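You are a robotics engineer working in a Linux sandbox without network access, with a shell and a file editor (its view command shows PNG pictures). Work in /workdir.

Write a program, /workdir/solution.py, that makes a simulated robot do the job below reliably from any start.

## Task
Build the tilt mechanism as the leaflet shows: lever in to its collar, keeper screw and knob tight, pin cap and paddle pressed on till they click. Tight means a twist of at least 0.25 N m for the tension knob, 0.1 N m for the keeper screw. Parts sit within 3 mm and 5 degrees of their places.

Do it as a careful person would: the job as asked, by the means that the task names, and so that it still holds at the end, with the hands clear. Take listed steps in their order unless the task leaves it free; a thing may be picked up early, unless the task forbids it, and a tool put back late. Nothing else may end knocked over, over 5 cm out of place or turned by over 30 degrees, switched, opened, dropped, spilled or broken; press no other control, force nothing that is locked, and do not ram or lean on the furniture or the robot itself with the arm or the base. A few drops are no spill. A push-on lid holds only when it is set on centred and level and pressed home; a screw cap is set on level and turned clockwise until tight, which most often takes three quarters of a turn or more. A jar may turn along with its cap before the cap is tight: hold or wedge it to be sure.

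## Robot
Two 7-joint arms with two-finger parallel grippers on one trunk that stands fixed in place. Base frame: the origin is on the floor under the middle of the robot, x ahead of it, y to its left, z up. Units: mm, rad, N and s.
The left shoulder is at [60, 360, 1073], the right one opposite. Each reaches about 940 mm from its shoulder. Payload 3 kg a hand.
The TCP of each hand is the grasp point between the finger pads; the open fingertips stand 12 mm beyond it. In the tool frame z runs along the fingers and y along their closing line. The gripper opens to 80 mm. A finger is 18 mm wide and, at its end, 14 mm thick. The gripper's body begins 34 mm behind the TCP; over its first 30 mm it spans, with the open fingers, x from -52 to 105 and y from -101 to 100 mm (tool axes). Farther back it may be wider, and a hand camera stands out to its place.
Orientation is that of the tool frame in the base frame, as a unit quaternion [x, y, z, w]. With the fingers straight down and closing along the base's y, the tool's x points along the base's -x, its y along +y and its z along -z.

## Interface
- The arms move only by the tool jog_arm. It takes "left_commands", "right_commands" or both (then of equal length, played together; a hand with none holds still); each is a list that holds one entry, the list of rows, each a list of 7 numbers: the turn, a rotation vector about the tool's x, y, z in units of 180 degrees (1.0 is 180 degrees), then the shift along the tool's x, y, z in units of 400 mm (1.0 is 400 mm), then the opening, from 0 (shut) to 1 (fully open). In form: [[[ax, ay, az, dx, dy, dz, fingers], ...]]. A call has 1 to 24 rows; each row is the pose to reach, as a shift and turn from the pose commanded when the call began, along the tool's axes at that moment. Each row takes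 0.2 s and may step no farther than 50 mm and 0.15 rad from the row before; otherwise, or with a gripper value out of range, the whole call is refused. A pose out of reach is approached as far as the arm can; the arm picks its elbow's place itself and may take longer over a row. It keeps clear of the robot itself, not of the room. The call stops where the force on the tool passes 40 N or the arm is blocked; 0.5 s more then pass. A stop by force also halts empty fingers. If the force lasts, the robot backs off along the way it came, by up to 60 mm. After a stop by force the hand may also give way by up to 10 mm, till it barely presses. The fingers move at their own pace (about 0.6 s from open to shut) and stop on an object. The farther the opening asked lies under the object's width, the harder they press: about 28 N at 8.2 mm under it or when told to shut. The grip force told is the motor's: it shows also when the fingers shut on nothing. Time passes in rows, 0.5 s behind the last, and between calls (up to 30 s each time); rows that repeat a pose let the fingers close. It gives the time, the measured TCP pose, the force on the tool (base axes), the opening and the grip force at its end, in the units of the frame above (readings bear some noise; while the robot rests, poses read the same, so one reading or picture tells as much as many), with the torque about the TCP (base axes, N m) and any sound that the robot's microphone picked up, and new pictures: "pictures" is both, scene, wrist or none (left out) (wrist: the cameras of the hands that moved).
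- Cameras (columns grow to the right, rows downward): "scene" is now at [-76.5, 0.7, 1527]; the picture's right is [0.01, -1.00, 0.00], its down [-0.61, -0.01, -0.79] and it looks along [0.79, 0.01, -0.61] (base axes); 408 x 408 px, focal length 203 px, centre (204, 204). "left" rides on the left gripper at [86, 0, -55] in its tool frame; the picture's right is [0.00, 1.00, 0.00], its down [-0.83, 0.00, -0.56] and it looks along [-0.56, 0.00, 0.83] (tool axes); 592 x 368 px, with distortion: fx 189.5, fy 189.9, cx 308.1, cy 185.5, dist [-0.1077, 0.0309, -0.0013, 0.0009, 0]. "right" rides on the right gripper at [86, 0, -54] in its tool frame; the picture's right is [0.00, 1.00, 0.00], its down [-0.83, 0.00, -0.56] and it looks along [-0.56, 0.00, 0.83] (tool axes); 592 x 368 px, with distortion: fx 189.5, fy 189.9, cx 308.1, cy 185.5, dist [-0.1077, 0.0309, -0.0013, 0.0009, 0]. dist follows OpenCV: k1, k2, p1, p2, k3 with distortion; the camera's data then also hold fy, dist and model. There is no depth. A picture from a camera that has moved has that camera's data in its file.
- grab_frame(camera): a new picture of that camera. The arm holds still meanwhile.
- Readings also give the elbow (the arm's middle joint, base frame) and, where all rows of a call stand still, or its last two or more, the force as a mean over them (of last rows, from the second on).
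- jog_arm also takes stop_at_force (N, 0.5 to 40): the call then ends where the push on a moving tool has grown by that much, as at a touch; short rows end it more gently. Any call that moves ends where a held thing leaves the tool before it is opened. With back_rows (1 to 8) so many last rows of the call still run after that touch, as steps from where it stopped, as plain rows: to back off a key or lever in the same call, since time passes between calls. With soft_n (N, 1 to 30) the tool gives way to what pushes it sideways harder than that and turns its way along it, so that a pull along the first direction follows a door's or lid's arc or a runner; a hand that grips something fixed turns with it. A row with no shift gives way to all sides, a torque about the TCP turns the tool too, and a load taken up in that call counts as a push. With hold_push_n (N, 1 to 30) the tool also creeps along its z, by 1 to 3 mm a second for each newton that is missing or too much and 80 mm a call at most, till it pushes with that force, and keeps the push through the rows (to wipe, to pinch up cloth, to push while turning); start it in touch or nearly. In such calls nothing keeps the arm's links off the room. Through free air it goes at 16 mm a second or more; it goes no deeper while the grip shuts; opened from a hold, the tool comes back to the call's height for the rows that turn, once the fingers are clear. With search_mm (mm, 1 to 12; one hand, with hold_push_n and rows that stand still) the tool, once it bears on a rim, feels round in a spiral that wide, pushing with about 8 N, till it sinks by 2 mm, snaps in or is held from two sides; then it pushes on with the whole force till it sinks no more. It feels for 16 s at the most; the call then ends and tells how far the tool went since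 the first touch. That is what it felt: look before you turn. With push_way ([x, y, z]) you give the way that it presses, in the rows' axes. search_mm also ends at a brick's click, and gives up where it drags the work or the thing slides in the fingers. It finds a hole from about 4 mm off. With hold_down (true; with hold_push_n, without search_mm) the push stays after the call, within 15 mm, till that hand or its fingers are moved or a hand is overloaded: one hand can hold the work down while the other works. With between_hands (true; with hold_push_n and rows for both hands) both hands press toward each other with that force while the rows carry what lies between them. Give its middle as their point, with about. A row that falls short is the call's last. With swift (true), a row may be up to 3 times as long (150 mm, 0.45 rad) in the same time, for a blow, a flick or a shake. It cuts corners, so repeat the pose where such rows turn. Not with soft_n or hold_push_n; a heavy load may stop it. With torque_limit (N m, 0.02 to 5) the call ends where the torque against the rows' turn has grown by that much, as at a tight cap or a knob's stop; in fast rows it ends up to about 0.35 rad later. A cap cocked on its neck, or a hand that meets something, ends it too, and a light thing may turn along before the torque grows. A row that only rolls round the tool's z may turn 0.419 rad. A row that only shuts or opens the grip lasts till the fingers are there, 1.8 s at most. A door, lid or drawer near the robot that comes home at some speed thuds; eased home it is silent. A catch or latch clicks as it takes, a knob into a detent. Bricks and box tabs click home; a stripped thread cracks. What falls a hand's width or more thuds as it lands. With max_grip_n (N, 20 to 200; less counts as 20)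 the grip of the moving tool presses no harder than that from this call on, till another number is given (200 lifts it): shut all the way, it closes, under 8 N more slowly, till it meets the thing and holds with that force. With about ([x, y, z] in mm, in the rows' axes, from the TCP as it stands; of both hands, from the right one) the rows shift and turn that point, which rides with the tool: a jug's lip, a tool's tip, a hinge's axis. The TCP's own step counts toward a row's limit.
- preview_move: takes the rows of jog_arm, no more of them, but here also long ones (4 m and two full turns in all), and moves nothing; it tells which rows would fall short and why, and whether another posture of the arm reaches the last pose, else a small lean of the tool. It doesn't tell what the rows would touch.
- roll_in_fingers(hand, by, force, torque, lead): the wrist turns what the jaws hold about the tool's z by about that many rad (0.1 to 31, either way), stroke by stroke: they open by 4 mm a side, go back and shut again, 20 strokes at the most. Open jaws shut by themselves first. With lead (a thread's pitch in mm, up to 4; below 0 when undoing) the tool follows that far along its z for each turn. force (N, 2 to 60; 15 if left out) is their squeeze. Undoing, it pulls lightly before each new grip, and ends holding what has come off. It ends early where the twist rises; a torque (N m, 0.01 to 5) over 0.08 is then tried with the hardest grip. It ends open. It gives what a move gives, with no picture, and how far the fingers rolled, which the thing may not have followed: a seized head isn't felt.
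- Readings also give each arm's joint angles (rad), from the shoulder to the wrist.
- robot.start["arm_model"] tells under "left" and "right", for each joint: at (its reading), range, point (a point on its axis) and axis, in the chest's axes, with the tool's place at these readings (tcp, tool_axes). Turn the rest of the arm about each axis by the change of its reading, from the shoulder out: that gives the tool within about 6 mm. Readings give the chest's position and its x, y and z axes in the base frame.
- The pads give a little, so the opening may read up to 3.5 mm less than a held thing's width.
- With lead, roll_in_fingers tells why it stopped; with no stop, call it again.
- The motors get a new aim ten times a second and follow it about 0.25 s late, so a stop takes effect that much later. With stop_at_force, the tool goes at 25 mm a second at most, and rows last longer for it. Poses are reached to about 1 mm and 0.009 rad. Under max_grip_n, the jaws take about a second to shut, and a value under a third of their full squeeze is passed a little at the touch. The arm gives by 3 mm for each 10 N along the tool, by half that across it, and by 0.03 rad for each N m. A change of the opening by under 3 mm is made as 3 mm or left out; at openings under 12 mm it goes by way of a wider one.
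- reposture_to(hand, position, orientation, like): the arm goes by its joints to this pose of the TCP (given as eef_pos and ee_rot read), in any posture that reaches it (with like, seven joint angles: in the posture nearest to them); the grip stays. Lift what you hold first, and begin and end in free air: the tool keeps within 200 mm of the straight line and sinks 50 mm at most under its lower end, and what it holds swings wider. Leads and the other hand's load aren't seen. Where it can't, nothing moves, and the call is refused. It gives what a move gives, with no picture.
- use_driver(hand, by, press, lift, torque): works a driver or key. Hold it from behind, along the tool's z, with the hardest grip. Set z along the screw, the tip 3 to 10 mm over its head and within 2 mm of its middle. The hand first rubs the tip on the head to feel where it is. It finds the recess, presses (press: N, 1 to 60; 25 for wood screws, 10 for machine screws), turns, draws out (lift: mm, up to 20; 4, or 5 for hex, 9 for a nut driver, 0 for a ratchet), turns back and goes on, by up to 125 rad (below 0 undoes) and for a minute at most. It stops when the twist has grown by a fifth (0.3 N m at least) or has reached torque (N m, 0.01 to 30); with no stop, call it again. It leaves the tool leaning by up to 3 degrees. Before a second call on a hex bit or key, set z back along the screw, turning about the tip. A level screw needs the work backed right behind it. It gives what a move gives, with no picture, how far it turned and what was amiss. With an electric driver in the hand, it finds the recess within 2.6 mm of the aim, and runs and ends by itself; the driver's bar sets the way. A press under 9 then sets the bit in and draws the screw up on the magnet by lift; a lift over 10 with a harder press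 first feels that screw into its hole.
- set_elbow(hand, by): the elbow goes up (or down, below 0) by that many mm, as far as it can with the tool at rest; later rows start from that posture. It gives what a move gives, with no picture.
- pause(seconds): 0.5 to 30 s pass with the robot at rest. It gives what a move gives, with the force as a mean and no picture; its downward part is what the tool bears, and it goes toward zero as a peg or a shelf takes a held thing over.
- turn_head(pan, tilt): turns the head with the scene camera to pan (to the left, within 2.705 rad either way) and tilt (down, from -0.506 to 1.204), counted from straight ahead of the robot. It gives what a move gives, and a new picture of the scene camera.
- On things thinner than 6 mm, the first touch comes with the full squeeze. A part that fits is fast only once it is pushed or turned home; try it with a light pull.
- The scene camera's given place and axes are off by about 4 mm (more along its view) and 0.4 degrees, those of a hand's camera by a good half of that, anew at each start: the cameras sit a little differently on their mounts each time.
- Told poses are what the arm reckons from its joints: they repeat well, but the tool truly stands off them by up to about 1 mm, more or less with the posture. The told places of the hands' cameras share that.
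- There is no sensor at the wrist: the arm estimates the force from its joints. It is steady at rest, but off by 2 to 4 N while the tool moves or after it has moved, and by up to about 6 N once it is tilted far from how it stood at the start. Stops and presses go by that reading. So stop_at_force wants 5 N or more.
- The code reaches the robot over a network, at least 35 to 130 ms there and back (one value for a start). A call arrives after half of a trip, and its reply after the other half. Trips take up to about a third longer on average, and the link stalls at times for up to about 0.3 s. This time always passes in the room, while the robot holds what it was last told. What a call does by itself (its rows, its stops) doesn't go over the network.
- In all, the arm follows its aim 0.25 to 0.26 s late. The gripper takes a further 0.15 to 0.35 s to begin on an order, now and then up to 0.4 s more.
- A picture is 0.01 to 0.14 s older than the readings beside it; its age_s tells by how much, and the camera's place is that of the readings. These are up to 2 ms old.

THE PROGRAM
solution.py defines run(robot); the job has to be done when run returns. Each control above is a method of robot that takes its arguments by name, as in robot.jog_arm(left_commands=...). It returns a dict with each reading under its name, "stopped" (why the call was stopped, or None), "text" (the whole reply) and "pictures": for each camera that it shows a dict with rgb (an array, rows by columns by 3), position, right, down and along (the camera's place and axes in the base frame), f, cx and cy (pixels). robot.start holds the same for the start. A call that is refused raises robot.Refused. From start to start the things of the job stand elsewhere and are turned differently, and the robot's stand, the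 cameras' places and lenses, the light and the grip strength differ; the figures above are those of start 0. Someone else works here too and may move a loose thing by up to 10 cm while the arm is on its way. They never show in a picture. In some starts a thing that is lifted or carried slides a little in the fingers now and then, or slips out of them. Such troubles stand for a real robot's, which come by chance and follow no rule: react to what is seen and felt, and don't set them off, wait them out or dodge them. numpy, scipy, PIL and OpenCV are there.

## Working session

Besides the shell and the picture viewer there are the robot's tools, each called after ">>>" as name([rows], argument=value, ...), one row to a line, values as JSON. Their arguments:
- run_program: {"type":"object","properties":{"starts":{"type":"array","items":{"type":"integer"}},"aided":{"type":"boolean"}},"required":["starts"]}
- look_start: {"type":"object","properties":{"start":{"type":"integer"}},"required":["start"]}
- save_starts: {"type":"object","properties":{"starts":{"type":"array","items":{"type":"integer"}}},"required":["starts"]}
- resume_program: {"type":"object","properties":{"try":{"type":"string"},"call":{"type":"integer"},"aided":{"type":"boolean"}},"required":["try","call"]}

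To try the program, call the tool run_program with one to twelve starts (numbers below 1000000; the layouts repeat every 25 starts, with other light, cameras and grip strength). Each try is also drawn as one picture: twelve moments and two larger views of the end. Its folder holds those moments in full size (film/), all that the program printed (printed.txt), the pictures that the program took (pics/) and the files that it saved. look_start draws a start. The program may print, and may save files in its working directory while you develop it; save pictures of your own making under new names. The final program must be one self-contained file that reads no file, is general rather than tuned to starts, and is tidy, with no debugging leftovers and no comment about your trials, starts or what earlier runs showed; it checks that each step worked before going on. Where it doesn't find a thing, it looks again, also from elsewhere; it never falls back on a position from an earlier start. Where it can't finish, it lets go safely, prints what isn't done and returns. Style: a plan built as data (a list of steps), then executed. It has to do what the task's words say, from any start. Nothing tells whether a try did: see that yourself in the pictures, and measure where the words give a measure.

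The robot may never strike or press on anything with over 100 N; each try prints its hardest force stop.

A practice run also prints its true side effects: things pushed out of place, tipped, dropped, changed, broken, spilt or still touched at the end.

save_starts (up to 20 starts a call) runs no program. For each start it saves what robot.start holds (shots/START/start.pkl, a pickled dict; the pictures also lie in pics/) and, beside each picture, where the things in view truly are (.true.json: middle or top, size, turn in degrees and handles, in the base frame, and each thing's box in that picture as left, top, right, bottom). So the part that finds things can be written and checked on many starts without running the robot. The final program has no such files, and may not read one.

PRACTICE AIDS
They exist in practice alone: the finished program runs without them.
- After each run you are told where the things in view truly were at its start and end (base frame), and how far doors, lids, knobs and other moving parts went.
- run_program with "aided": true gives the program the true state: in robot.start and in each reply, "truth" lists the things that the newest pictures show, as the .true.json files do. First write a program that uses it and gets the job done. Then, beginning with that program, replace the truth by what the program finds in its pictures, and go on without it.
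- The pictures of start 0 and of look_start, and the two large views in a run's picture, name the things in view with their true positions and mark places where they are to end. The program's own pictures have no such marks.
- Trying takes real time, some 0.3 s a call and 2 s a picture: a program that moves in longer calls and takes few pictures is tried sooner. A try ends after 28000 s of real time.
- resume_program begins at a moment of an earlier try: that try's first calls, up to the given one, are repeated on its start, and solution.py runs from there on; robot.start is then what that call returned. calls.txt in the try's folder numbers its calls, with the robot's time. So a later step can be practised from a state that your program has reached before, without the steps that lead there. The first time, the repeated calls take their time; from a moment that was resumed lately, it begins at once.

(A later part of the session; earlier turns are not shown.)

```bash
cd /workdir; cat src/f_sight.py src/g_moves.py
```

```text
# ---------------------------------------------------------------- looking

def view(bench, hand, points, distance, earlier=(), *unhidden, steep=False):
    """A picture of the points from a free side on which little hides them, and on which no earlier one was taken."""
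    bench.park(hand.other)
    target, points = (points.min(0) + points.max(0)) / 2, points[::len(points) // 40 + 1]
    blockers = [(shape, inv(pose)) for shape, pose in bench.things(*unhidden)]
    tools, costs = [], []
    for azimuth, tilt, farther in itertools.product(range(-120, 121, 20), (0, -11, -22, 12), (1, 1.17, 1.35)):
        tool = turn(Z, azimuth) @ turn(Y, tilt) @ DOWN
        camera = tool @ hand.lens
        eye = target - unit(camera[:3, 2] - 0.45 * steep * camera[:3, 1]) * distance * farther
        hidden = np.any([shape.hides(apply(back, points), apply(back, eye), 0) for shape, back in blockers], 0)
        repeats = sum(ramp(angle(camera[:3, 2], shot.camera[:3, 2]), 35, 15) for shot in earlier)
        tools.append(shift(eye - camera[:3, 3]) @ tool)
        costs.append(8 * hidden.mean() + 5 * repeats + abs(tilt) / 30 + 3 * (farther - 1) + apart(tools[-1], hand.aim) / 200)
    best, _ = bench.rate(hand, [[tool] for tool in tools], 80, bench.cloud(hand), costs, 15)
    if best is None:
        raise Trouble(f"the {hand.name} hand has no place to look from")
    bench.travel(hand, tools[best], 80)
    return hand.look()


def views(bench, hand, name, pose, count, earlier=()):
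    """Pictures of a part from several sides; the loose screw shows best from close above."""
    shots, steep = list(earlier), name == "screw" and name not in bench.mounted
    distance = 105 if steep else 125 + 0.45 * SHAPES[name].size.max()
    for _ in range(count):
        shots.append(view(bench, hand, apply(pose, SHAPES[name].cloud), distance, shots, name, steep=steep))
    return shots


def looker(bench, name, point):
    """The hand to look at a point with: the part's own, unless the point lies well on the other side."""
    hand = bench.hand_for(name)
    return hand if (point[1] - bench.board[1, 3]) * hand.side > -120 else hand.other


def levelled(bench, name, pose):
    """The pose set flat on the board or the table, if it is nearly so."""
    axis, middle = pose[:3, 2], apply(pose, SHAPES[name].middle)
    for slope, _ in PARTS[name].rests:
        level = unit(axis * (1, 1, 0) + 1e-6 * X) * np.cos(np.radians(slope)) + Z * np.sin(np.radians(slope))
        flat = about(pose, middle, swing(axis, level))
        for height in (BOARD, TABLE):
            if angle(axis, level) < 6 and abs(grounded(name, flat, height) - flat)[2, 3] < 2.5:
                return grounded(name, flat, height)
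    return pose


def either_way(name, pose):
    return [pose, pose @ shift(0, 0, SHAPES[name].size[2]) @ turn(X, 180)]


def collar_end(shots, pose):
    """The loose lever's pose, turned round if its shiny collar breaks the dark rod at the other end."""
    def contrast(end):
        tones = np.array([shot.sample(shot.tone, shot.project(apply(end, along(*range(63, 89))) + 5 * Z)) for shot in shots])
        return np.abs(tones[:, 7:-7] - (tones[:, :-14] + tones[:, 14:]) / 2).max(1).sum()

    return max(either_way("lever", pose), key=contrast)


def open_end(bench, shots, pose):
    """The loose cap's pose, turned over if its hole shows at the other end."""
    ends = either_way("cap", pose)
    facing = lambda shot, i: unit(ends[i][:3, 3] - shot.camera[:3, 3]) @ ends[i][:3, 2]
    while True:
        shot, i = max(itertools.product(shots, (0, 1)), key=lambda pair: facing(*pair))
        if facing(shot, i) > 0.45 or len(shots) > 4:
            return ends[i if find_ring(shot, ends[i], 6, 2)[0] > 0.3 else 1 - i]
        shots = views(bench, shot.hand, "cap", pose, 1, shots)


def confirm(bench, name, pose):
    """Looks closely at where a loose part is thought to be, and notes its pose if it is there."""
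    middle = apply(pose, SHAPES[name].middle)
    hand = looker(bench, name, middle)
    shots = views(bench, hand, name, pose, 3 if name == "screw" else 2)
    evidence = Evidence(shots, bench.board, bench.things(name))
    fits = [evidence.examine(name, pose)]
    if fits[0].support < 0.4:
        fits += evidence.search(name, middle, 20 + 0.6 * SHAPES[name].size.max())
    found = max(fits, key=lambda f: f.support)
    if 0.08 < found.support < 0.36 and name not in ("screw", "plate"):
        loose = evidence.loosen(name, found.pose)
        if loose.support > max(found.support, 0.18):  # one more view decides
            shots = views(bench, hand, name, loose.pose, 1, shots)
            evidence = Evidence(shots, bench.board, bench.things(name))
            found = max(evidence.examine(name, found.pose), evidence.loosen(name, loose.pose), key=lambda f: f.support)
    if found.support > 0.21:
        pose = open_end(bench, shots, found.pose) if name == "cap" else found.pose
        bench.poses[name] = levelled(bench, name, collar_end(shots, pose) if name == "lever" else pose)
        bench.missing.pop(name, None)
        bench.rivals.pop(name, None)
    return name in bench.poses


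def locate(bench, name):
    """Makes sure where a loose part lies: looks where it was last seen, then around there, then all over the table."""
    if name in bench.poses:
        bench.missing[name] = bench.poses.pop(name)
    last = bench.missing.get(name)
    if last is not None and any(confirm(bench, name, pose) for pose in [last, *bench.rivals.get(name, ())]):
        return
    start = apply(bench.board, (0, 400 * bench.hand_for(name).side, 0)) if last is None else apply(last, SHAPES[name].middle)
    centres = sorted(apply(bench.board, list(itertools.product((-120, 70), range(-450, 631, 180), [0]))), key=lambda c: norm(c - start))
    patch = np.array(list(itertools.product((-60, 0, 60), (-60, 0, 60), [5])))
    for centre in [start * (1, 1, 0) + BOARD * Z] + centres:
        shots = []
        for _ in range(2):
            shots.append(view(bench, looker(bench, name, centre), centre + patch, 200, shots))
        fits = Evidence(shots, bench.board, bench.things()).search(name, centre, 120 + SHAPES[name].size.max() / 2)
        for found in distinct(name, fits)[:2]:
            if found.support > 0.2 and confirm(bench, name, found.pose):
                return
    raise Trouble(f"the {name} is not to be found")


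def distinct(name, fits):
    """The fits that are not at the place of a better one."""
    middles = [apply(found.pose, SHAPES[name].middle) for found in fits]
    return [found for i, found in enumerate(fits) if all(norm(middles[i] - other) > 20 for other in middles[:i])]


def fit_plate(bench, pose, shots, slack, reaches):
    """Fits the plate, with what is on it, near the pose."""
    blockers = bench.things("plate", *bench.mounted) + [(SHAPES[name], pose @ seat) for name, seat in bench.mounted.items()]
    found = fit(SHAPES["plate"], pose, shots, (slack, slack, 1, 0, 0, slack / 2), reaches, blockers, pose)
    found.pose = grounded("plate", found.pose, BOARD)
    return found


def sight_plate(bench, hand, shots=()):
    """Measures the plate anew; if it is not where it was, looks for it around there."""
    plate = bench.poses["plate"]
    shots = list(shots) or views(bench, hand, "plate", plate, 1)
    found = fit_plate(bench, plate, shots, 2, (4, 3, 2, 1.5))
    if found.support < 0.3:
        shots = views(bench, hand, "plate", plate, 2, shots)
        evidence = Evidence(shots, bench.board, bench.things("plate", *bench.mounted))
        poses = [plate] + [found.pose for found in evidence.search("plate", plate[:3, 3], 260)]
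        found = max((fit_plate(bench, pose, shots, 6, (8, 6, 4, 3, 2, 1.5)) for pose in poses), key=lambda f: f.support)
        if found.support < 0.22:
            raise Trouble("the plate is not to be found")
    bench.poses["plate"], bench.watcher = found.pose, hand


def check_load(bench, hand, shot):
    """Measures how the part lies in the fingers."""
    name = hand.held
    pose, blockers = bench.pose(name), bench.things(name)
    if name == "screw":
        contrast, centre = find_ring(shot, pose @ shift(0, 0, 14.6), 3.6, 5.2)
        pose = pose @ shift(centre * (contrast > 0 and norm(centre) < 2.6 and not hand.grip.rough))
    elif name == DRIVER:
        pose = fit(SHAPES[name], pose, [shot], (1, 0.3, 1.5, 0.3, 0.3, 0.1), (6, 4, 3, 2, 1.5), blockers, hand.pose).pose
    else:  # it may have slid down between the pads; too little of the cap shows to tell
        down = unit(hand.pose[:3, 1] * hand.pose[2, 1] - Z)
        fits = [fit(SHAPES[name], shift(slid * down) @ pose, [shot], (1, 0.1, 0.5, 0.2, 0.4, 0.2), blockers=blockers, axes=hand.pose)
                for slid in ((0,) if name == "cap" else (0, 3, 6, 9))]
        merits = [max(fits[0].support, 0.19), *(found.support * share for found, share in zip(fits[1:], (0.86, 0.76, 0.68)))]
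        pose = fits[np.argmax(merits)].pose
    hand.grip = replace(hand.grip, pose=inv(pose) @ hand.pose)


def seated(bench, name, shots):
    """The pose of a part if the shots show it where it was put on the plate, else None."""
    put = bench.pose(name)
    if name == "screw":  # it shows best by filling the dark hole in the keeper
        hole = bench.poses["plate"] @ shift(*SCREW_HOLE, 59.5)
        return put if max(find_ring(shot, hole, 5.5, 1.8)[0] for shot in shots) < 0.55 else None
    found = fit(SHAPES[name], put, shots, (2, 2, 2, 2, 2, 2), (5, 4, 3, 2, 1.5), bench.things(name))
    off = (apply(inv(put) @ found.pose, SHAPES[name].middle) - SHAPES[name].middle) / (3.5, 3.5, 6 if name == "cap" else 3.5)
    return found.pose if found.support > PARTS[name].plain and norm(off) < 1 and angle(found.pose[:3, 2], put[:3, 2]) < 9 else None


def check_seat(bench, hand, name):
    """Looks whether a part is where it was put on the plate, and returns its pose there; if not, it counts as loose."""
    shots = []
    for count in (1 + (name == "cap"), 1, 1):  # from one side, a cap that has fallen right down looks seated
        shots = views(bench, hand, name, bench.pose(name), count, shots)
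        sight_plate(bench, hand, shots)
        pose = seated(bench, name, shots)
        if pose is not None:
            return inv(bench.poses["plate"]) @ pose
    bench.poses[name] = bench.pose(name)
    del bench.mounted[name]
    raise Trouble(f"the {name} is not in its seat")


def survey(bench):
    """Looks over the table with both hands, and finds the board and the parts."""
    shots = []
    for hand, places in ((bench.left, ((630, 170), (740, 200), (750, 440), (630, 460))),
                         (bench.right, ((630, -70), (740, -100), (750, -340), (630, -360)))):
        hand.fingers(80)
        own = [hand.look()]
        for x, y in places:
            hand.line(shift(x, y, 925) @ turn(Y, 12 * (x > 700)) @ DOWN)
            own.append(hand.look())
        hand.line(parked(hand))
        find_pads(hand, own[:3])
        calibrate(hand, own)
        shots += own
    board = find_board(shots)
    if board.support < 0.15:
        raise Trouble("the parts board is not to be found")
    bench.poses = {"board": board.pose, "surroundings": board.pose}
    ground = apply(board.pose, list(itertools.product(range(-160, 161, 10), range(-430, 431, 10), [0])))
    for hand in bench.hands:
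        colours = [shot.sample(shot.smooth, shot.project(ground[shot.sees(ground)])) for shot in shots if shot.hand is hand]
        hand.wood = np.median(np.vstack(colours), 0)
    for least, name in itertools.product((0.33, 0.15), PARTS):
        if name not in bench.poses:
            found, *others = distinct(name, Evidence(shots, bench.board, bench.things()).search(name, bench.board[:3, 3], 999))
            if found.support > least:
                bench.poses[name] = levelled(bench, name, found.pose)
                bench.rivals[name] = [other.pose for other in others[:3] if other.support > 0.75 * found.support]


def calibrate_cameras(bench):
    for hand in bench.hands[::-1]:
        shots = views(bench, hand, "plate", bench.poses["plate"], 4)
        sight_plate(bench, hand, shots)
        bench.poses["plate"] = grounded("plate", calibrate(hand, shots, bench.poses["plate"]), BOARD)


# ---------------------------------------------------------------- choosing grips, picking up and setting down

@dataclass(eq=False)
class Place:
    """Where a part is taken or let go."""
    pose: np.ndarray
    shifts: np.ndarray  # from that pose to where the part comes from, in the base frame
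    play: float  # how much wider than the part the fingers stand
    leans: tuple = (0,)  # how far the part may lean when it is let go, as shares of the angle at which it would fall over
    scoops: list = field(default_factory=list)  # further grips for the part as it lies here
    rated: dict = field(default_factory=dict)


@dataclass
class Move:
    cost: float
    hand: Hand
    name: str
    grip: Grip
    source: np.ndarray  # the part's pose, turned as the grip wants it
    target: Place


def on_floor(pose):
    return Place(pose, np.outer((0, 20, 50), Z), 12)


def in_seat(bench, name):
    seat, way = bench.seat(name), np.array(PARTS[name].way, float)
    return Place(seat, np.linspace(way[-1], way[0], 3) @ seat[:3, :3].T, 8)


def slid(tool, step):
    """The tool moved by as much of the step as lets the open fingers slide past what is between them."""
    return shift(step - tool[:3, 1] * (tool[:3, 1] @ step)) @ tool


def leaning(name, pose, grip, share):
    """The part tipped so that the hand stands more upright, by a share of the angle at which it would fall over."""
    corners, middle = apply(pose, SHAPES[name].corners), apply(pose, SHAPES[name].middle)
    side, feet = unit((pose @ grip.pose)[:3, 2] * (1, 1, 0) + 1e-6 * X), corners[corners[:, 2] < corners[:, 2].min() + 1]
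    edge = feet[(feet @ side).argmax()]
    degrees = share * np.clip(np.degrees(np.arctan2((edge - middle) @ side, middle[2] - edge[2])), 0, 56)
    return grounded(name, about(pose, edge, turn(np.cross(Z, side), degrees)), edge[2] + 0.22 * degrees)


def access(bench, hand, name, grip, place, cloud):
    """The cost of having a part in the grip at the place, and its pose there with the best of its turns."""
    if (hand, grip) not in place.rated:
        turned = [place.pose @ spin for spin in PARTS[name].turns]
        for share in place.leans:
            poses = [leaning(name, pose, grip, share) if share else pose for pose in turned]
            ways = [[slid(pose @ grip.pose, step) for step in place.shifts] for pose in poses]
            ways = [[way[0], way[0] @ shift(0, 0, -40), *way[1:]] for way in ways]
            slant = [grip.rough * 2 * (1 + way[0][2, 2] + 2 * abs(way[0][2, 1])) for way in ways]
            best, cost = bench.rate(hand, ways, grip.width + min(place.play, grip.play), cloud, slant)
            place.rated[hand, grip] = cost + 4 * share, None if best is None else poses[best]
            if best is not None:
                break
    return place.rated[hand, grip]


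def from_above(name, grip, place):
    """Whether the hand would come anywhere near from above."""
    return ((place.pose[2, :3] @ PARTS[name].turns[:, :3, :3]) @ grip.pose[:3, 2]).min() < 0.8 * place.leans[-1] - 0.2


def transfer(bench, hands, name, source, target, rough, cloud):
    """The cheapest move of a part from one place to another, or None."""
    best, same_side_up = None, (source.pose[2, :3] @ PARTS[name].turns[:, :3, :3] @ target.pose[2, :3]).max() > 0.8
    for grip, hand in itertools.product(sorted(PARTS[name].grips + source.scoops * int(same_side_up), key=lambda g: g.cost), hands):
        if best and best.cost < grip.cost + 1.5:
            break
        if grip.hand not in (None, hand.name):
            continue
        if grip.rough and not (rough and from_above(name, grip, source) and from_above(name, grip, target)):
            continue
        cost = grip.cost
        for place in sorted((source, target), key=lambda p: -len(p.rated)):
            cost += access(bench, hand, name, grip, place, cloud)[0] if cost < np.inf else 0
        if cost < (best.cost if best else np.inf):
            best = Move(cost, hand, name, grip, source.rated[hand, grip][1], target)
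    return best


def scoops(bench, name, cloud):
    """Rough grips on a small part from whichever side has room; it may turn as the fingers close."""
    pose, shape, hand, found = bench.poses[name], SHAPES[name], bench.left, []
    corners, cloud = apply(pose, shape.corners), cloud[norm(cloud - pose[:3, 3]) < 330]
    centre = (corners.min(0) + corners.max(0)) / 2
    for yaw, pitch, x in itertools.product(range(0, 360, 15), (0, -15, 15, -30, 30, -45), (0, 4, -4, 7, -7)):
        tool = turn(Z, yaw) @ turn(Y, pitch) @ DOWN
        across = (corners - centre) @ tool[:3, 1]
        width = np.ptp(across)
        tool = shift(centre) @ tool @ shift(x, (across.min() + across.max()) / 2, -9.6)
        rise = max(1 - bench.headroom(hand.shape(width + 8), tool), 0)
        tool = shift(0, 0, rise) @ tool
        room = min(gap(hand.shape(width + 8), shift(0, 0, up) @ tool, cloud) for up in (0, 20))
        if rise < 0.15 * np.ptp(corners[:, 2]) and room > 1 and hand.shape(width + 8).distance(apply(inv(tool), corners)).min() > 1:
            cost = 2 + abs(pitch) / 15 + abs(x) / 4 + 2 * width / shape.size.min() + 4 / (room + 1)
            found.append(Grip(inv(pose) @ tool, width, cost, True, width - shape.size.min() / 2, 8 + 4 * (room > 4)))
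    return sorted(found, key=lambda grip: grip.cost)[:80]


def free_spots(bench, name):
    """Spots that are free and away from the work; roomy, near ones on the side of the part's hand come first."""
    spots = apply(bench.board, list(itertools.product(range(-150, 61, 10), range(-550, 551, 10), [0])))
    spots[:, 2] = floor(bench.board, spots)
    radius = np.ptp(apply(resting(name, *PARTS[name].rests[0]), SHAPES[name].corners), axis=0)[:2].min() / 2
    room = np.minimum(cKDTree(bench.points(name)[:, :2]).query(spots[:, :2])[0], np.abs(beyond(bench.board, spots)) + 15) - radius
    across = np.maximum(-bench.hand_for(name).side * spots[:, 1] + spots[:, 0] - 760, 0)
    merit = np.minimum(room, 70) - 0.08 * norm(spots - bench.middle(name)) - 0.5 * across
    merit[(room < 24) | (norm(spots - (bench.board @ WORK)[:3, 3]) < 190 + radius)] = -np.inf
    for _ in range(6):
        if merit.max() > -np.inf:
            spot = spots[merit.argmax()]
            merit[norm(spots - spot) < 60] = -np.inf
            yield spot


def free_poses(bench, name, spot, rests):
    """The poses in which a part can lie at the spot."""
    shape, cloud = SHAPES[name], bench.points(name)
    for rest in rests:
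        for yaw in range(0, 1 if PARTS[name].spin < 180 and abs(rest[0]) == 90 else 360, 30):
            pose = shift(spot) @ turn(Z, yaw) @ resting(name, *rest)
            if gap(shape, pose, cloud) > 15 and np.ptp(floor(bench.board, apply(pose, shape.corners), -4)) == 0:
                yield pose


def routes(bench, name, source, onward, poses, cloud):
    """Yields the cheapest first move of the routes that stop over at one, two, three of the poses; None where there is none."""
    own, stations, goals, rough = bench.hand_for(name), [on_floor(pose) for pose in poses], [(onward, 0)], False
    while True:
        reached = {}
        for station, (goal, rest) in itertools.product(stations, goals):
            move = station not in reached and transfer(bench, [own], name, station, goal or station, rough, cloud)
            if move:
                reached[station] = move.cost + rest
        goals = [(replace(station, leans=(0, 0.5, 0.8), rated={}), rest) for station, rest in sorted(reached.items(), key=lambda r: r[1])]
        moves = ((transfer(bench, [own, own.other], name, source, goal, True, cloud), rest) for goal, rest in goals)
        moves = itertools.islice((replace(move, cost=move.cost + rest) for move, rest in moves if move), 6)
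        yield min(moves, key=lambda move: move.cost, default=None)
        stations, rough = [station for station in stations if station not in reached], True


def stopover(bench, name, onward, cloud):
    """The first of the fewest moves after which a part's own hand can take it to the onward place; or None."""
    source = replace(on_floor(bench.poses[name]), scoops=scoops(bench, name, cloud) if SHAPES[name].size.max() < 60 else [])
    for place, hands, rough in [(source, bench.hands, True)] + [(onward, [bench.hand_for(name)], False)] * bool(onward):
        if not transfer(bench, hands, name, place, place, rough, cloud):
            return None
    proper, others = ([routes(bench, name, source, onward, free_poses(bench, name, spot, rests), cloud) for spot in free_spots(bench, name)]
                      for rests in (PARTS[name].rests[:1], PARTS[name].rests))
    return next(filter(None, map(next, proper + others[:3] * 3)), None)


def pick(bench, move):
    """Looks once more from right above, takes the part and lifts it."""
    hand, name, grip = move.hand, move.name, move.grip
    bench.park(hand.other)
    bench.travel(hand, slid(move.source @ grip.pose, 50 * Z), grip.width + grip.play)
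    found = Evidence([hand.look()], bench.board, bench.things(name)).refit(name, move.source)
    if found.support < 0.1:
        hand.barred.append(move.source @ grip.pose)
        raise Trouble(f"the {name} is no longer where it was")
    bench.poses[name], tool = found.pose, found.pose @ grip.pose
    bench.homes.setdefault(name, found.pose)
    hand.feel(slid(tool, 40 * Z), slid(tool, 8 * Z), step=5)
    hand.feel(tool)
    arrived = norm(hand.pose[:3, 3] - tool[:3, 3]) < 2.5
    if arrived:
        hand.fingers(grip.squeeze)
    if not (arrived and hand.bears(grip)):
        hand.barred.append(tool)
        hand.fingers(grip.width + grip.play)
        hand.feel(slid(hand.aim, 50 * Z), force=12, step=5)
        raise Trouble(f"the {hand.name} hand did not get hold of the {name}")
    x, _, z = (inv(tool) @ hand.pose)[:3, 3]
    hand.held, hand.move, hand.grip = name, replace(move, source=found.pose), replace(grip, pose=grip.pose @ shift(x, 0, z))
    del bench.poses[name]
    hand.line(shift(0, 0, 25) @ hand.aim, step=6)
    if not hand.bears(grip):
        raise Trouble(f"the {name} did not stay in the {hand.name} hand")


def approach(bench, hand, place):
    """Carries the load to where its way into the place begins; returns the turn that it has there."""
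    cost, pose = access(bench, hand, hand.held, hand.move.grip, replace(place, rated={}), bench.cloud(hand))
    if cost == np.inf:
        raise Trouble(f"there is no room to place the {hand.held}")
    bench.travel(hand, shift(place.shifts[-1]) @ pose @ hand.grip.pose)
    return inv(place.pose) @ pose


def let_go(hand):
    hand.fingers(hand.grip.width + min(hand.grip.play, 8))
    hand.held = hand.grip = None
    hand.feel(hand.aim @ shift(0, 0, -45), force=12, step=5)


def set_down(bench, hand, place):
    name = hand.held
    spin = approach(bench, hand, replace(place, shifts=place.shifts[:2]))
    check_load(bench, hand, hand.look())
    hand.feel(shift(0, 0, -4) @ place.pose @ spin @ hand.grip.pose, force=10 if name == "plate" else 5)
    bench.poses[name] = place.pose
    let_go(hand)


def movable(bench, *but):
    return [name for name in ("stop", "housing", "cap", "spring", "sleeve", "knob", "keeper", "screw", "paddle")
            if name in bench.poses and name not in but]


def direct_move(bench, name, target, hands, gone=()):
    """The move that takes a part straight to the target if the things named in gone were away, or None."""
    return transfer(bench, hands, name, on_floor(bench.poses[name]), replace(target, rated={}), False, bench.points(name, *gone))


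def next_move(bench, name, target, hands, gone=()):
    """The move that takes a part to the target, else one that brings it to a better place first; or None."""
    loose = bench.points(name, "plate", "board", *bench.mounted, *gone)
    if target and min(gap(SHAPES[name], shift(step) @ target.pose, loose) for step in target.shifts) < 2:
        return None
    direct = target and direct_move(bench, name, target, hands, gone)
    leans = PARTS[name].rests[0] == UPRIGHT and 6 < angle(bench.poses[name][:3, 2], Z) < 45
    if direct and not leans:
        return direct
    return stopover(bench, name, target and replace(target, rated={}), bench.points(name, *gone)) or direct


def in_the_way(bench, name, target, hands, waiting, planner):
    """The part without which, and without the nearer ones, the planner finds a move; or None."""
    ends = [bench.middle(name)] + ([target.pose[:3, 3]] if target else [])
    others = sorted(movable(bench, name, *waiting), key=lambda other: norm(bench.middle(other) - ends).min())[:4]
    return next((other for i, other in enumerate(others) if planner(bench, name, target, hands, others[:i + 1])), None)


def fetch(bench, name, target=None, waiting=()):
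    """Takes a part in a grip that suits the target or, without one, some free place; returns the move.

    Where no grip does, the part or its neighbours are moved first.
    """
    for _ in range(6):
        locate(bench, name)
        hands = bench.hands if name == "plate" else [bench.hand_for(name)]
        move, blocker = next_move(bench, name, target, hands), None
        if not move or (target and move.grip.cost >= AWKWARD):
            blocker = in_the_way(bench, name, target, hands, waiting, direct_move if move else next_move)
        if blocker and (not move or next_move(bench, blocker, None, ())):
            set_aside(bench, blocker, (name, *waiting))
            continue
        if not move:
            break
        pick(bench, move)
        if not target or move.target.pose is target.pose:
            return move
        set_down(bench, move.hand, move.target)
    raise Trouble(f"there is no way to take the {name}")


def set_aside(bench, name, waiting=()):
    move = fetch(bench, name, waiting=waiting)
    set_down(bench, move.hand, move.target)
```

```bash
cd /workdir; cat src/b_models.py src/b_parts.py
```

```text
def plate_shape():
    """x runs toward the stud, y to the side of the pin's head, z up from the foot."""
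    s = Shape(4).box((-125, 125), (-88, 88), (0, 18)).box((-112.5, 112.5), (-58.4, 45.1), (18, 20.8), edges=False)
    half = [(83.7, 45.1), (83.7, 80.3), (112.5, 80.3), (112.5, -80.3), (83.7, -80.3), (83.7, -58.4)]
    s.loop([(x, y, 20.5) for x, y in half + [(-x, y) for x, y in half[::-1]]])
    for side in (1, -1):
        s.prism([(-98.2, 20.5), (39.7, 20.5), (39.7, 32), (21.7, 65), (-62.5, 65), (-98.2, 28)],
                *sorted((30.2 * side, 33 * side)), axes=(0, 2, 1))
        for y in (30.2 * side, 33 * side):
            s.ring((PIVOT[0], y, PIVOT[1]), Y, 4.6).ring((LEVER_HOLE[0], y, LEVER_HOLE[1]), Y, 4.3)
        s.ring((98.4, 67.2 * side, 23), Z, 6.6).ring((-98.4, 67.2 * side, 23), Z, 6.6)
    s.rod(20.5, 31.3, 3.1, at=(PEG, 0)).rod(20.5, 82, 3.8, at=(STUD, 0))
    for y in ((-57.6, -54.2), (-36.8, -33.3)):
        s.box((-87.3, -63.4), y, (55.7, 58))
    return s.box((-87.3, -63.4), (-57.6, -33.3), (20.5, 55.7)).ring((*SCREW_HOLE, 55.7), Z, 2.7)


def housing_shape():
    s = Shape(3).box((-75, 8.4), (-28.8, 28.8), (0, 50.7)).box((8.4, 74.8), (-24.4, 24.4), (0, 3.6))
    s.rod(50.7, 77.2, 19.5, at=(SOCKET, 0)).ring((SOCKET, 0, 77.2), Z, 15.2).ring((51.2, 0, 5.5), Z, 10.3)
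    for y in (-28.8, 28.8):
        s.ring((-9.4, y, 22.3), Y, 4.3).ring((-61.5, y, 31), Y, 4.3)
    return s


def keeper_shape():
    s = Shape(2).box((-26.2, -0.9), (-7.6, 7.6), (18, 40.3)).box((-0.9, 25.9), (-7.6, 7.6), (18, 20.5))
    s.box((-26.2, -18.5), (-7.6, 7.6), (0, 18)).box((-9.2, -0.9), (-7.6, 7.6), (0, 18))
    return s.ring((15.9, 0, 20.5), Z, 3)


def paddle_shape():
    outline = [(-9, 24), (9, 24), (21.3, 41), (21.3, 70.5), (15, 77), (-15, 77), (-21.3, 70.5), (-21.3, 41)]
    return Shape(3).prism(outline, -7.7, 7.7, axes=(1, 2, 0)).rod(0, 24, 7.5)


def gripper_shape(opening):
    """In the tool's frame; all but the fingers is drawn a little too large."""
    s = Shape().prism([(-21, -32), (21, -32), (34, -72), (34, -122), (-34, -122), (-34, -72)], -106, 106, (0, 2, 1), False)
    for side in (1, -1):
        y = lambda d: side * (opening / 2 + d)
        s.box((-9.2, 9.2), sorted((y(0), y(14))), (-5, 12.4), False)
        s.prism([(y(8), -5), (y(14), -5), (y(26), -24), (y(26), -34), (y(10), -34)], -10.5, 10.5, (1, 2, 0), False)
    s.box((-55, -25), (-27, 27), (-86, -34), False).box((20, 78), (-83, -20), (-150, -103), False)
    s.prism([(73, -56), (93, -42), (117, -66), (100, -86), (30, -104), (30, -83)], -22, 22, (0, 2, 1), False)
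    return s.rod(-290, -100, 50, edges=False)


def board_shape():
    """The parts board with its cradles and its label; z is 0 on its top."""
    s = Shape(10).loop([(-175, -450, 0), (175, -450, 0), (175, 450, 0), (-175, 450, 0)])
    for x, half, places, top in ((-134, 10, (295, 340), 15), (-139, 10, (-110, -265), 15),
                                 (-78, 21, (-155,), 30), (-78, 31, (-243, -310), 30)):
        for y in places:
            s.box((x - half, x + half), (y - 6, y + 6), (0, top), False)
    s.box((-155, -125), (-395, -365), (0, 16), False).rod(0, 7, 10, at=(-5, 325), edges=False)
    return s.box((-174, -154), (314, 444), (-2, -1), False)


def surroundings_shape():
    """The room that the leaflet and the cloth take up behind the board."""
    s = Shape().prism([(190, -9), (400, -9), (400, 300), (365, 300)], -230, 230, (0, 2, 1), False)
    return s.box((60, 300), (480, 700), (-9, 80), False)


def pad_marks(opening):
    """The edges between the dark pads and the fingers, as the hand's own camera sees them."""
    s = Shape(1.5)
    for side in (1, -1):
        inner, outer = side * (opening / 2 + 2), side * (opening / 2 + 9)
        s.line((9.6, inner, 8), (9.6, outer, 8)).line((9.6, outer, 7), (9.6, outer, -4.8))
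        s.line((8.6, outer, -5.85), (-8.6, outer, -5.85)).line((-9.6, outer - side, -5.85), (-9.6, inner + side, -5.85))
    return s


# Places on the plate and in the housing.
PEG, STUD, SOCKET = -20.3, 65.4, -35.5
PIVOT, LEVER_HOLE, SCREW_HOLE = (5.8, 43), (-46.2, 52), (-75.3, -45.5)

# Round parts have their z along their axis and their origin at the end that goes in first.
SHAPES = {
    "board": board_shape(),
    "surroundings": surroundings_shape(),
    "plate": plate_shape(),
    "stop": Shape(2).rod(0, 14, 11).ring((0, 0, 14), Z, 4.3),
    "housing": housing_shape(),
    "pin": Shape(2).turned((0, 2.3), (4, 3.9), (78, 3.9), (78, 7.9), (91.5, 7.9)),
    "cap": Shape(1.5).turned((0, 8.4), (15.2, 8.4), (16.7, 7)),
    "spring": Shape(2.5).rod(0, 39.2, 17).ring((0, 0, 39.2), Z, 13.1),
    "sleeve": Shape(3).rod(0, 37, 23).ring((0, 0, 37), Z, 18.5),
    "washer": Shape(2).rod(0, 4.8, 17.1).ring((0, 0, 4.8), Z, 5.3),
    "knob": Shape(3).turned((0, 16), (4, 16), (4, 24.3), (9, 26.7), (37, 26.7), (42, 24.3)),
    "lever": Shape(3).turned((0, 2.4), (5, 3.8), (74, 3.8), (74, 8.7), (77.3, 8.7), (77.3, 3.8), (220, 3.8)),
    "keeper": keeper_shape(),
    "screw": Shape(1).turned((0, 2.35), (11.7, 2.35), (11.7, 4.8), (14.5, 4.8), (15.6, 3.7)),
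    "paddle": paddle_shape(),
    "gas lift": Shape(4).turned((0, 12), (25, 13.9), (85, 13.9), (85, 24.4), (200, 24.4)),
    "screwdriver": Shape(3).turned((0, 1.2), (4, 2.3), (103.5, 2.3), (103.5, 10.3), (107.5, 12.7), (126.5, 12.5), (152, 16),
                                   (195.5, 16.8), (204, 10)).ring((0, 0, 126.5), Z, 12.6).ring((0, 0, 191.5), Z, 16.8),
}

SHAPES["screwdriver"].corners[:, 0] *= 0.8  # its handle is flatter than it is wide

SEATS = {
    "stop": shift(PEG, 0, 21),
    "housing": shift(14.8, 0, 21),
    "pin": frame(Y, (PIVOT[0], -45, PIVOT[1])),
    "cap": frame(-Y, (PIVOT[0], -33.3, PIVOT[1])),
    "spring": shift(STUD, 0, 25),
    "sleeve": shift(STUD, 0, 25),
    "washer": shift(STUD, 0, 65),
    "knob": shift(STUD, 0, 70),
    "lever": frame(-Y, (LEVER_HOLE[0], 41, LEVER_HOLE[1])),
    "keeper": shift(SCREW_HOLE[0] + 15.9, SCREW_HOLE[1], 37.7) @ turn(Z, 180),
    "screw": shift(*SCREW_HOLE, 46.5),
    "paddle": frame(-Y, (LEVER_HOLE[0], -157.3, LEVER_HOLE[1])),
    "gas lift": shift(14.8 + SOCKET, 0, 72),
}

BOARD, TABLE = 749.0, 740.0
WORK = shift(-70, 55, 0) @ turn(Z, -10)  # the place on the board where both hands reach all round the plate


# ---------------------------------------------------------------- the parts: how they look, lie, are held and go in

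@dataclass(eq=False)
class Grip:
    pose: np.ndarray  # the tool in the part's frame
    width: float
    cost: float = 0
    rough: bool = False  # good only for moving the part to a better place
    doubt: float = 0  # how much narrower than width the part may turn out between the fingers
    play: float = 12  # how much wider the fingers stand as they come down
    squeeze: float = 0  # the opening asked to hold the part
    hand: str = None  # the only hand that may use it


@dataclass
class Part:
    hand: str
    paints: list  # colours, each with the range of z that has it
    rests: list  # how it may lie: the slope of its z and its spin about it; the proper way comes first
    spin: float  # it is the same when turned about its z by this much
    grips: list
    way: list = ()  # the shifts from its seat through which it goes in
    home: float = 3  # how far short of the way's last point it may stop
    plain: float = 0.3  # the least share of its edges that shows when it is in its seat
    cradle: np.ndarray = None  # where the board keeps it
    pace: float = 2  # its step into the seat, in mm a row
    push: float = 9  # the force at which it counts as held up on its way in
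    stray: tuple = (1, 1, 0)  # how far it may be off along the seat's axes when it is held up

    @cached_property
    def turns(self):
        return np.array([turn(Z, degrees) for degrees in np.arange(0, 360, self.spin)])


def grips(z, width, pitches, spins=(0,), at=(0, 0), x=0, back=0, cost=0, **kind):
    """Grips across a part at the height z, the first pitch and spin being the best. Pitch 0 is from its top."""
    return [Grip(shift(*at, z) @ turn(Z, spin) @ turn(Y, pitch) @ DOWN @ shift(x, 0, -back), width,
                 cost + 0.7 * i + 0.1 * j, **kind) for i, pitch in enumerate(pitches) for j, spin in enumerate(spins)]


def any_way(name, closing, width, centres, backs=(9,), xs=(0,)):
    """Rough grips from all round a closing line; of each kind of value the first is the best."""
    hand, cloud = gripper_shape(width + 7), SHAPES[name].cloud
    found = [Grip(shift(centre) @ swing(Y, sign * unit(closing)) @ turn(Y, pitch) @ DOWN @ shift(x, 0, -back), width, AWKWARD + i + j + k, True, 2, 7)
             for (i, centre), (j, back), (k, x) in itertools.product(*map(enumerate, (centres, backs, xs)))
             for sign in (1, -1)[:1 + (PARTS[name].spin == 360)] for pitch in range(0, 360, 15)]
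    return [grip for grip in found if hand.distance(apply(inv(grip.pose), cloud)).min() > 1]


def along(*heights):
    return np.outer(heights, Z)


def straight(start, end=0):
    return [(0, 0, start), (0, 0, end)]


def lowest(name, pose):
    return apply(pose, SHAPES[name].corners)[:, 2].min()


def grounded(name, pose, height):
    return shift(0, 0, height - lowest(name, pose)) @ pose


def resting(name, slope, spin):
    """The pose of a part that lies on a floor at the origin."""
    pose = turn(Y, 90 - slope) @ turn(Z, spin)
    return grounded(name, shift(-apply(pose, SHAPES[name].middle)) @ pose, 0)


DRIVER = "screwdriver"
AWKWARD = 7  # grips of this cost are the last resort
UPRIGHT, LYING, INVERTED, SIDES = (90, 0), (0, 0), (-90, 0), [(0, 90), (0, -90), (0, 180)]
DARK, GREY = [("dark", 0, 999)], [("grey", 0, 999)]
SOFT = {"squeeze": 18.8, "doubt": 2}
TUMBLED = (45, -45, 60, -60, 90, -90, 135, -135)

# In the order in which they are looked for: what is easy to tell comes first.
PARTS = {
    "plate": Part("left", [("dark", 19, 21)], [UPRIGHT], 360,
                  grips(55, 66, (0, -12, 12, -24, 24), (0, 180), at=(-5, 0))),
    "gas lift": Part("right", [("grey", 0, 85), ("dark", 85, 200)], [LYING], 7.5,
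                     grips(128, 49, (90, -90)), straight(36), 8, cradle=frame(-Y, (-78, -140, 28))),
    "housing": Part("left", DARK, [UPRIGHT, *SIDES, INVERTED, (-49, 0), (-38, 180)], 360,
                    grips(66, 39, (0,), (90, 270, 75, 105, 255, 285), at=(SOCKET, 0))
                    + grips(68, 39, (-15, -28, 15), (90, 270), at=(SOCKET, 0), cost=1)
                    + grips(68, 39, (0, -15, -28), (45, 135, 225, 315, 0, 180), at=(SOCKET, 0), cost=2, rough=True)
                    + grips(69, 39, TUMBLED[:4], (90, 270), at=(SOCKET, 0), cost=4), straight(68), plain=0.17),
    DRIVER: Part("right", [("red", 104, 126), ("dark", 126, 192)], [(4, 0)], 7.5,
                 grips(149, 33, (-107, -100), back=8, hand="right")
                 + grips(180, 33, (60, 50), back=8, hand="left") + grips(180, 33, (-60, -50), (180,), back=8, hand="left")),
    "paddle": Part("right", DARK, [LYING, (0, 90)], 180,
                   grips(12, 15, (90, 75), (0, 5, -5, 7, -7), back=9)
                   + grips(55, 42.6, (90, -90, 75, -75), back=8, cost=2, rough=True), straight(30), 12, 0.2),
    "lever": Part("right", DARK, [(-2, 0)], 7.5, grips(118, 7.6, (90, 75), back=6.5) + grips(118, 7.6, (90, -90), back=9.5, cost=2),
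                  straight(86), 2, 0.4, stray=(2.8, 1.6, 0), cradle=frame(-Y, (-139, -80, 14))),
    "pin": Part("left", GREY, [(3, 0)], 15, grips(85, 15.8, (-50, -60, -70), x=-5.7, back=8.7)
                + grips(50, 7.8, (-90, 90), back=8, cost=2, rough=True), straight(90), 4, 0.35, stray=(2, 1.4, 0), cradle=frame(Y, (-134, 275.3, 14))),
    "washer": Part("left", GREY, [UPRIGHT], 15, grips(11, 34.2, (0,)) + grips(13.4, 34.2, (0,), cost=2), straight(24), 6,
                   cradle=shift(-5, 325, 7)),
    "stop": Part("left", [("red", 0, 99)], [UPRIGHT, LYING], 7.5,
                 grips(15, 22, (0,), **SOFT) + grips(16.3, 22, (-15, -28, 15), cost=1, rough=True, **SOFT)
                 + grips(7, 22, (60, -60, 90), back=7, cost=3, rough=True, **SOFT), straight(50), 8),
    "cap": Part("right", [("orange", 0, 99)], [UPRIGHT, LYING, INVERTED], 15,
                grips(17, 16.8, (-28,)) + grips(16.5, 16.8, (0, -15, 15), cost=1, rough=True)
                + grips(11, 16.8, (-75, -60), back=9, cost=3) + grips(9, 16.8, (60, 90), back=9, cost=4, rough=True)
                + grips(-0.3, 16.8, (152, -152, 160, -160), cost=4, rough=True), straight(22), 6, 0.36),
    "keeper": Part("right", GREY, [UPRIGHT, *SIDES, INVERTED, (56, 0), (-54, 0)], 360,
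                   grips(38, 25.3, (-10, -20, -30), (-90,), at=(-13.5, 0)) + grips(38, 25.3, (10, 20), (90,), at=(-13.5, 0), cost=2)
                   + grips(36, 15.2, (0, -20, 20), (0, 180), at=(-13.5, 0), cost=2, rough=True)
                   + grips(33, 25.3, (-60, 60, -90, 90), (-90, 90), at=(-13.5, 0), back=9, cost=4, rough=True),
                   [(0, 1.5, 26), (0, 1.5, 9), (0, 0, 6), (0, 0, 0)], 2.6, 0.4, pace=1.2),
    "sleeve": Part("left", GREY, [UPRIGHT, LYING], 15,
                   grips(36, 46, (0, -15, -28, 15)) + grips(26, 46, TUMBLED, back=6, cost=3), straight(64), 8),
    "spring": Part("left", GREY, [UPRIGHT, LYING], 15,
                   grips(36, 34, (0, -15, -28, 15)) + grips(28, 34, TUMBLED, back=4, cost=3), straight(64), 2.5),
    "knob": Part("left", DARK, [UPRIGHT, LYING, INVERTED], 15,
                 grips(32, 52.5, (0,), doubt=2) + grips(34, 52.5, (-15, -28, 15), cost=1, rough=True, doubt=2)
                 + grips(28, 52.5, TUMBLED, back=7, cost=3, rough=True, doubt=2), straight(20, 10), 2.5, 0.13),
    "screw": Part("right", [("speck", 0, 99)], [(14, 0), INVERTED], 15,
                  grips(13.4, 9.6, (76,), x=5.5, back=8.3)
                  + [grip for x in (0, 5, -5) for grip in grips(5, 4.7, (155, 180, 205), x=x, back=6.5, cost=2 + abs(x), rough=True)],
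                  [(0.5, 0, 17), (0.5, 0, 10), (0, 0, 7.5)], 2, pace=0.8, push=6),
}

# For parts that have fallen awkwardly: the closing line, the width, and where the pads may lie.
ASIDE = (0, 5, -5)
for part_name, *pinch in [
        ("gas lift", Y, 49, along(124, 108, 140), (2, 8)),
        ("housing", Y, 57.6, [(-30, 0, 30), (-30, 0, 14), (-30, 0, 42), (-55, 0, 30), (-6, 0, 30)], (2, 10)),
        ("housing", X, 39, [(SOCKET, 0, 68)], (4, 9)),
        ("housing", Z, 50.7, [(-4, 0, 25.3), (-4, 18, 25.3), (-4, -18, 25.3)], (4,)),
        (DRIVER, Y, 33, along(149, 175, 125), (8, 3)),
        ("paddle", Y, 15, along(12)),
        ("paddle", Y, 42.6, along(55)),
        ("paddle", X, 15.4, along(55, 68, 12), (2, 10)),
        ("lever", Y, 7.6, along(118, 95, 145, 60, 170, 35), (9.5,), ASIDE),
        ("pin", Y, 7.8, along(60, 40, 20), (9.5,), ASIDE),
        ("pin", Y, 15.8, along(85), (9,), ASIDE),
        ("stop", Y, 22, along(7, 11), (9,), ASIDE),
        ("cap", Y, 16.8, along(9, 13, 4), (9,), ASIDE),
        ("keeper", Y, 15.2, [(-13.5, 0, 30)], (4, 10), ASIDE),
        ("keeper", X, 25.3, [(-13.5, 0, 33)], (9,), ASIDE),
        ("sleeve", Y, 46, along(26, 10), (4, 9)),
        ("spring", Y, 34, along(28, 11), (4, 9)),
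        ("knob", Y, 52.5, along(28, 14), (4, 9)),
        ("screw", Y, 9.6, along(13.4), (9.6,), ASIDE)]:
    PARTS[part_name].grips += any_way(part_name, *pinch)
```

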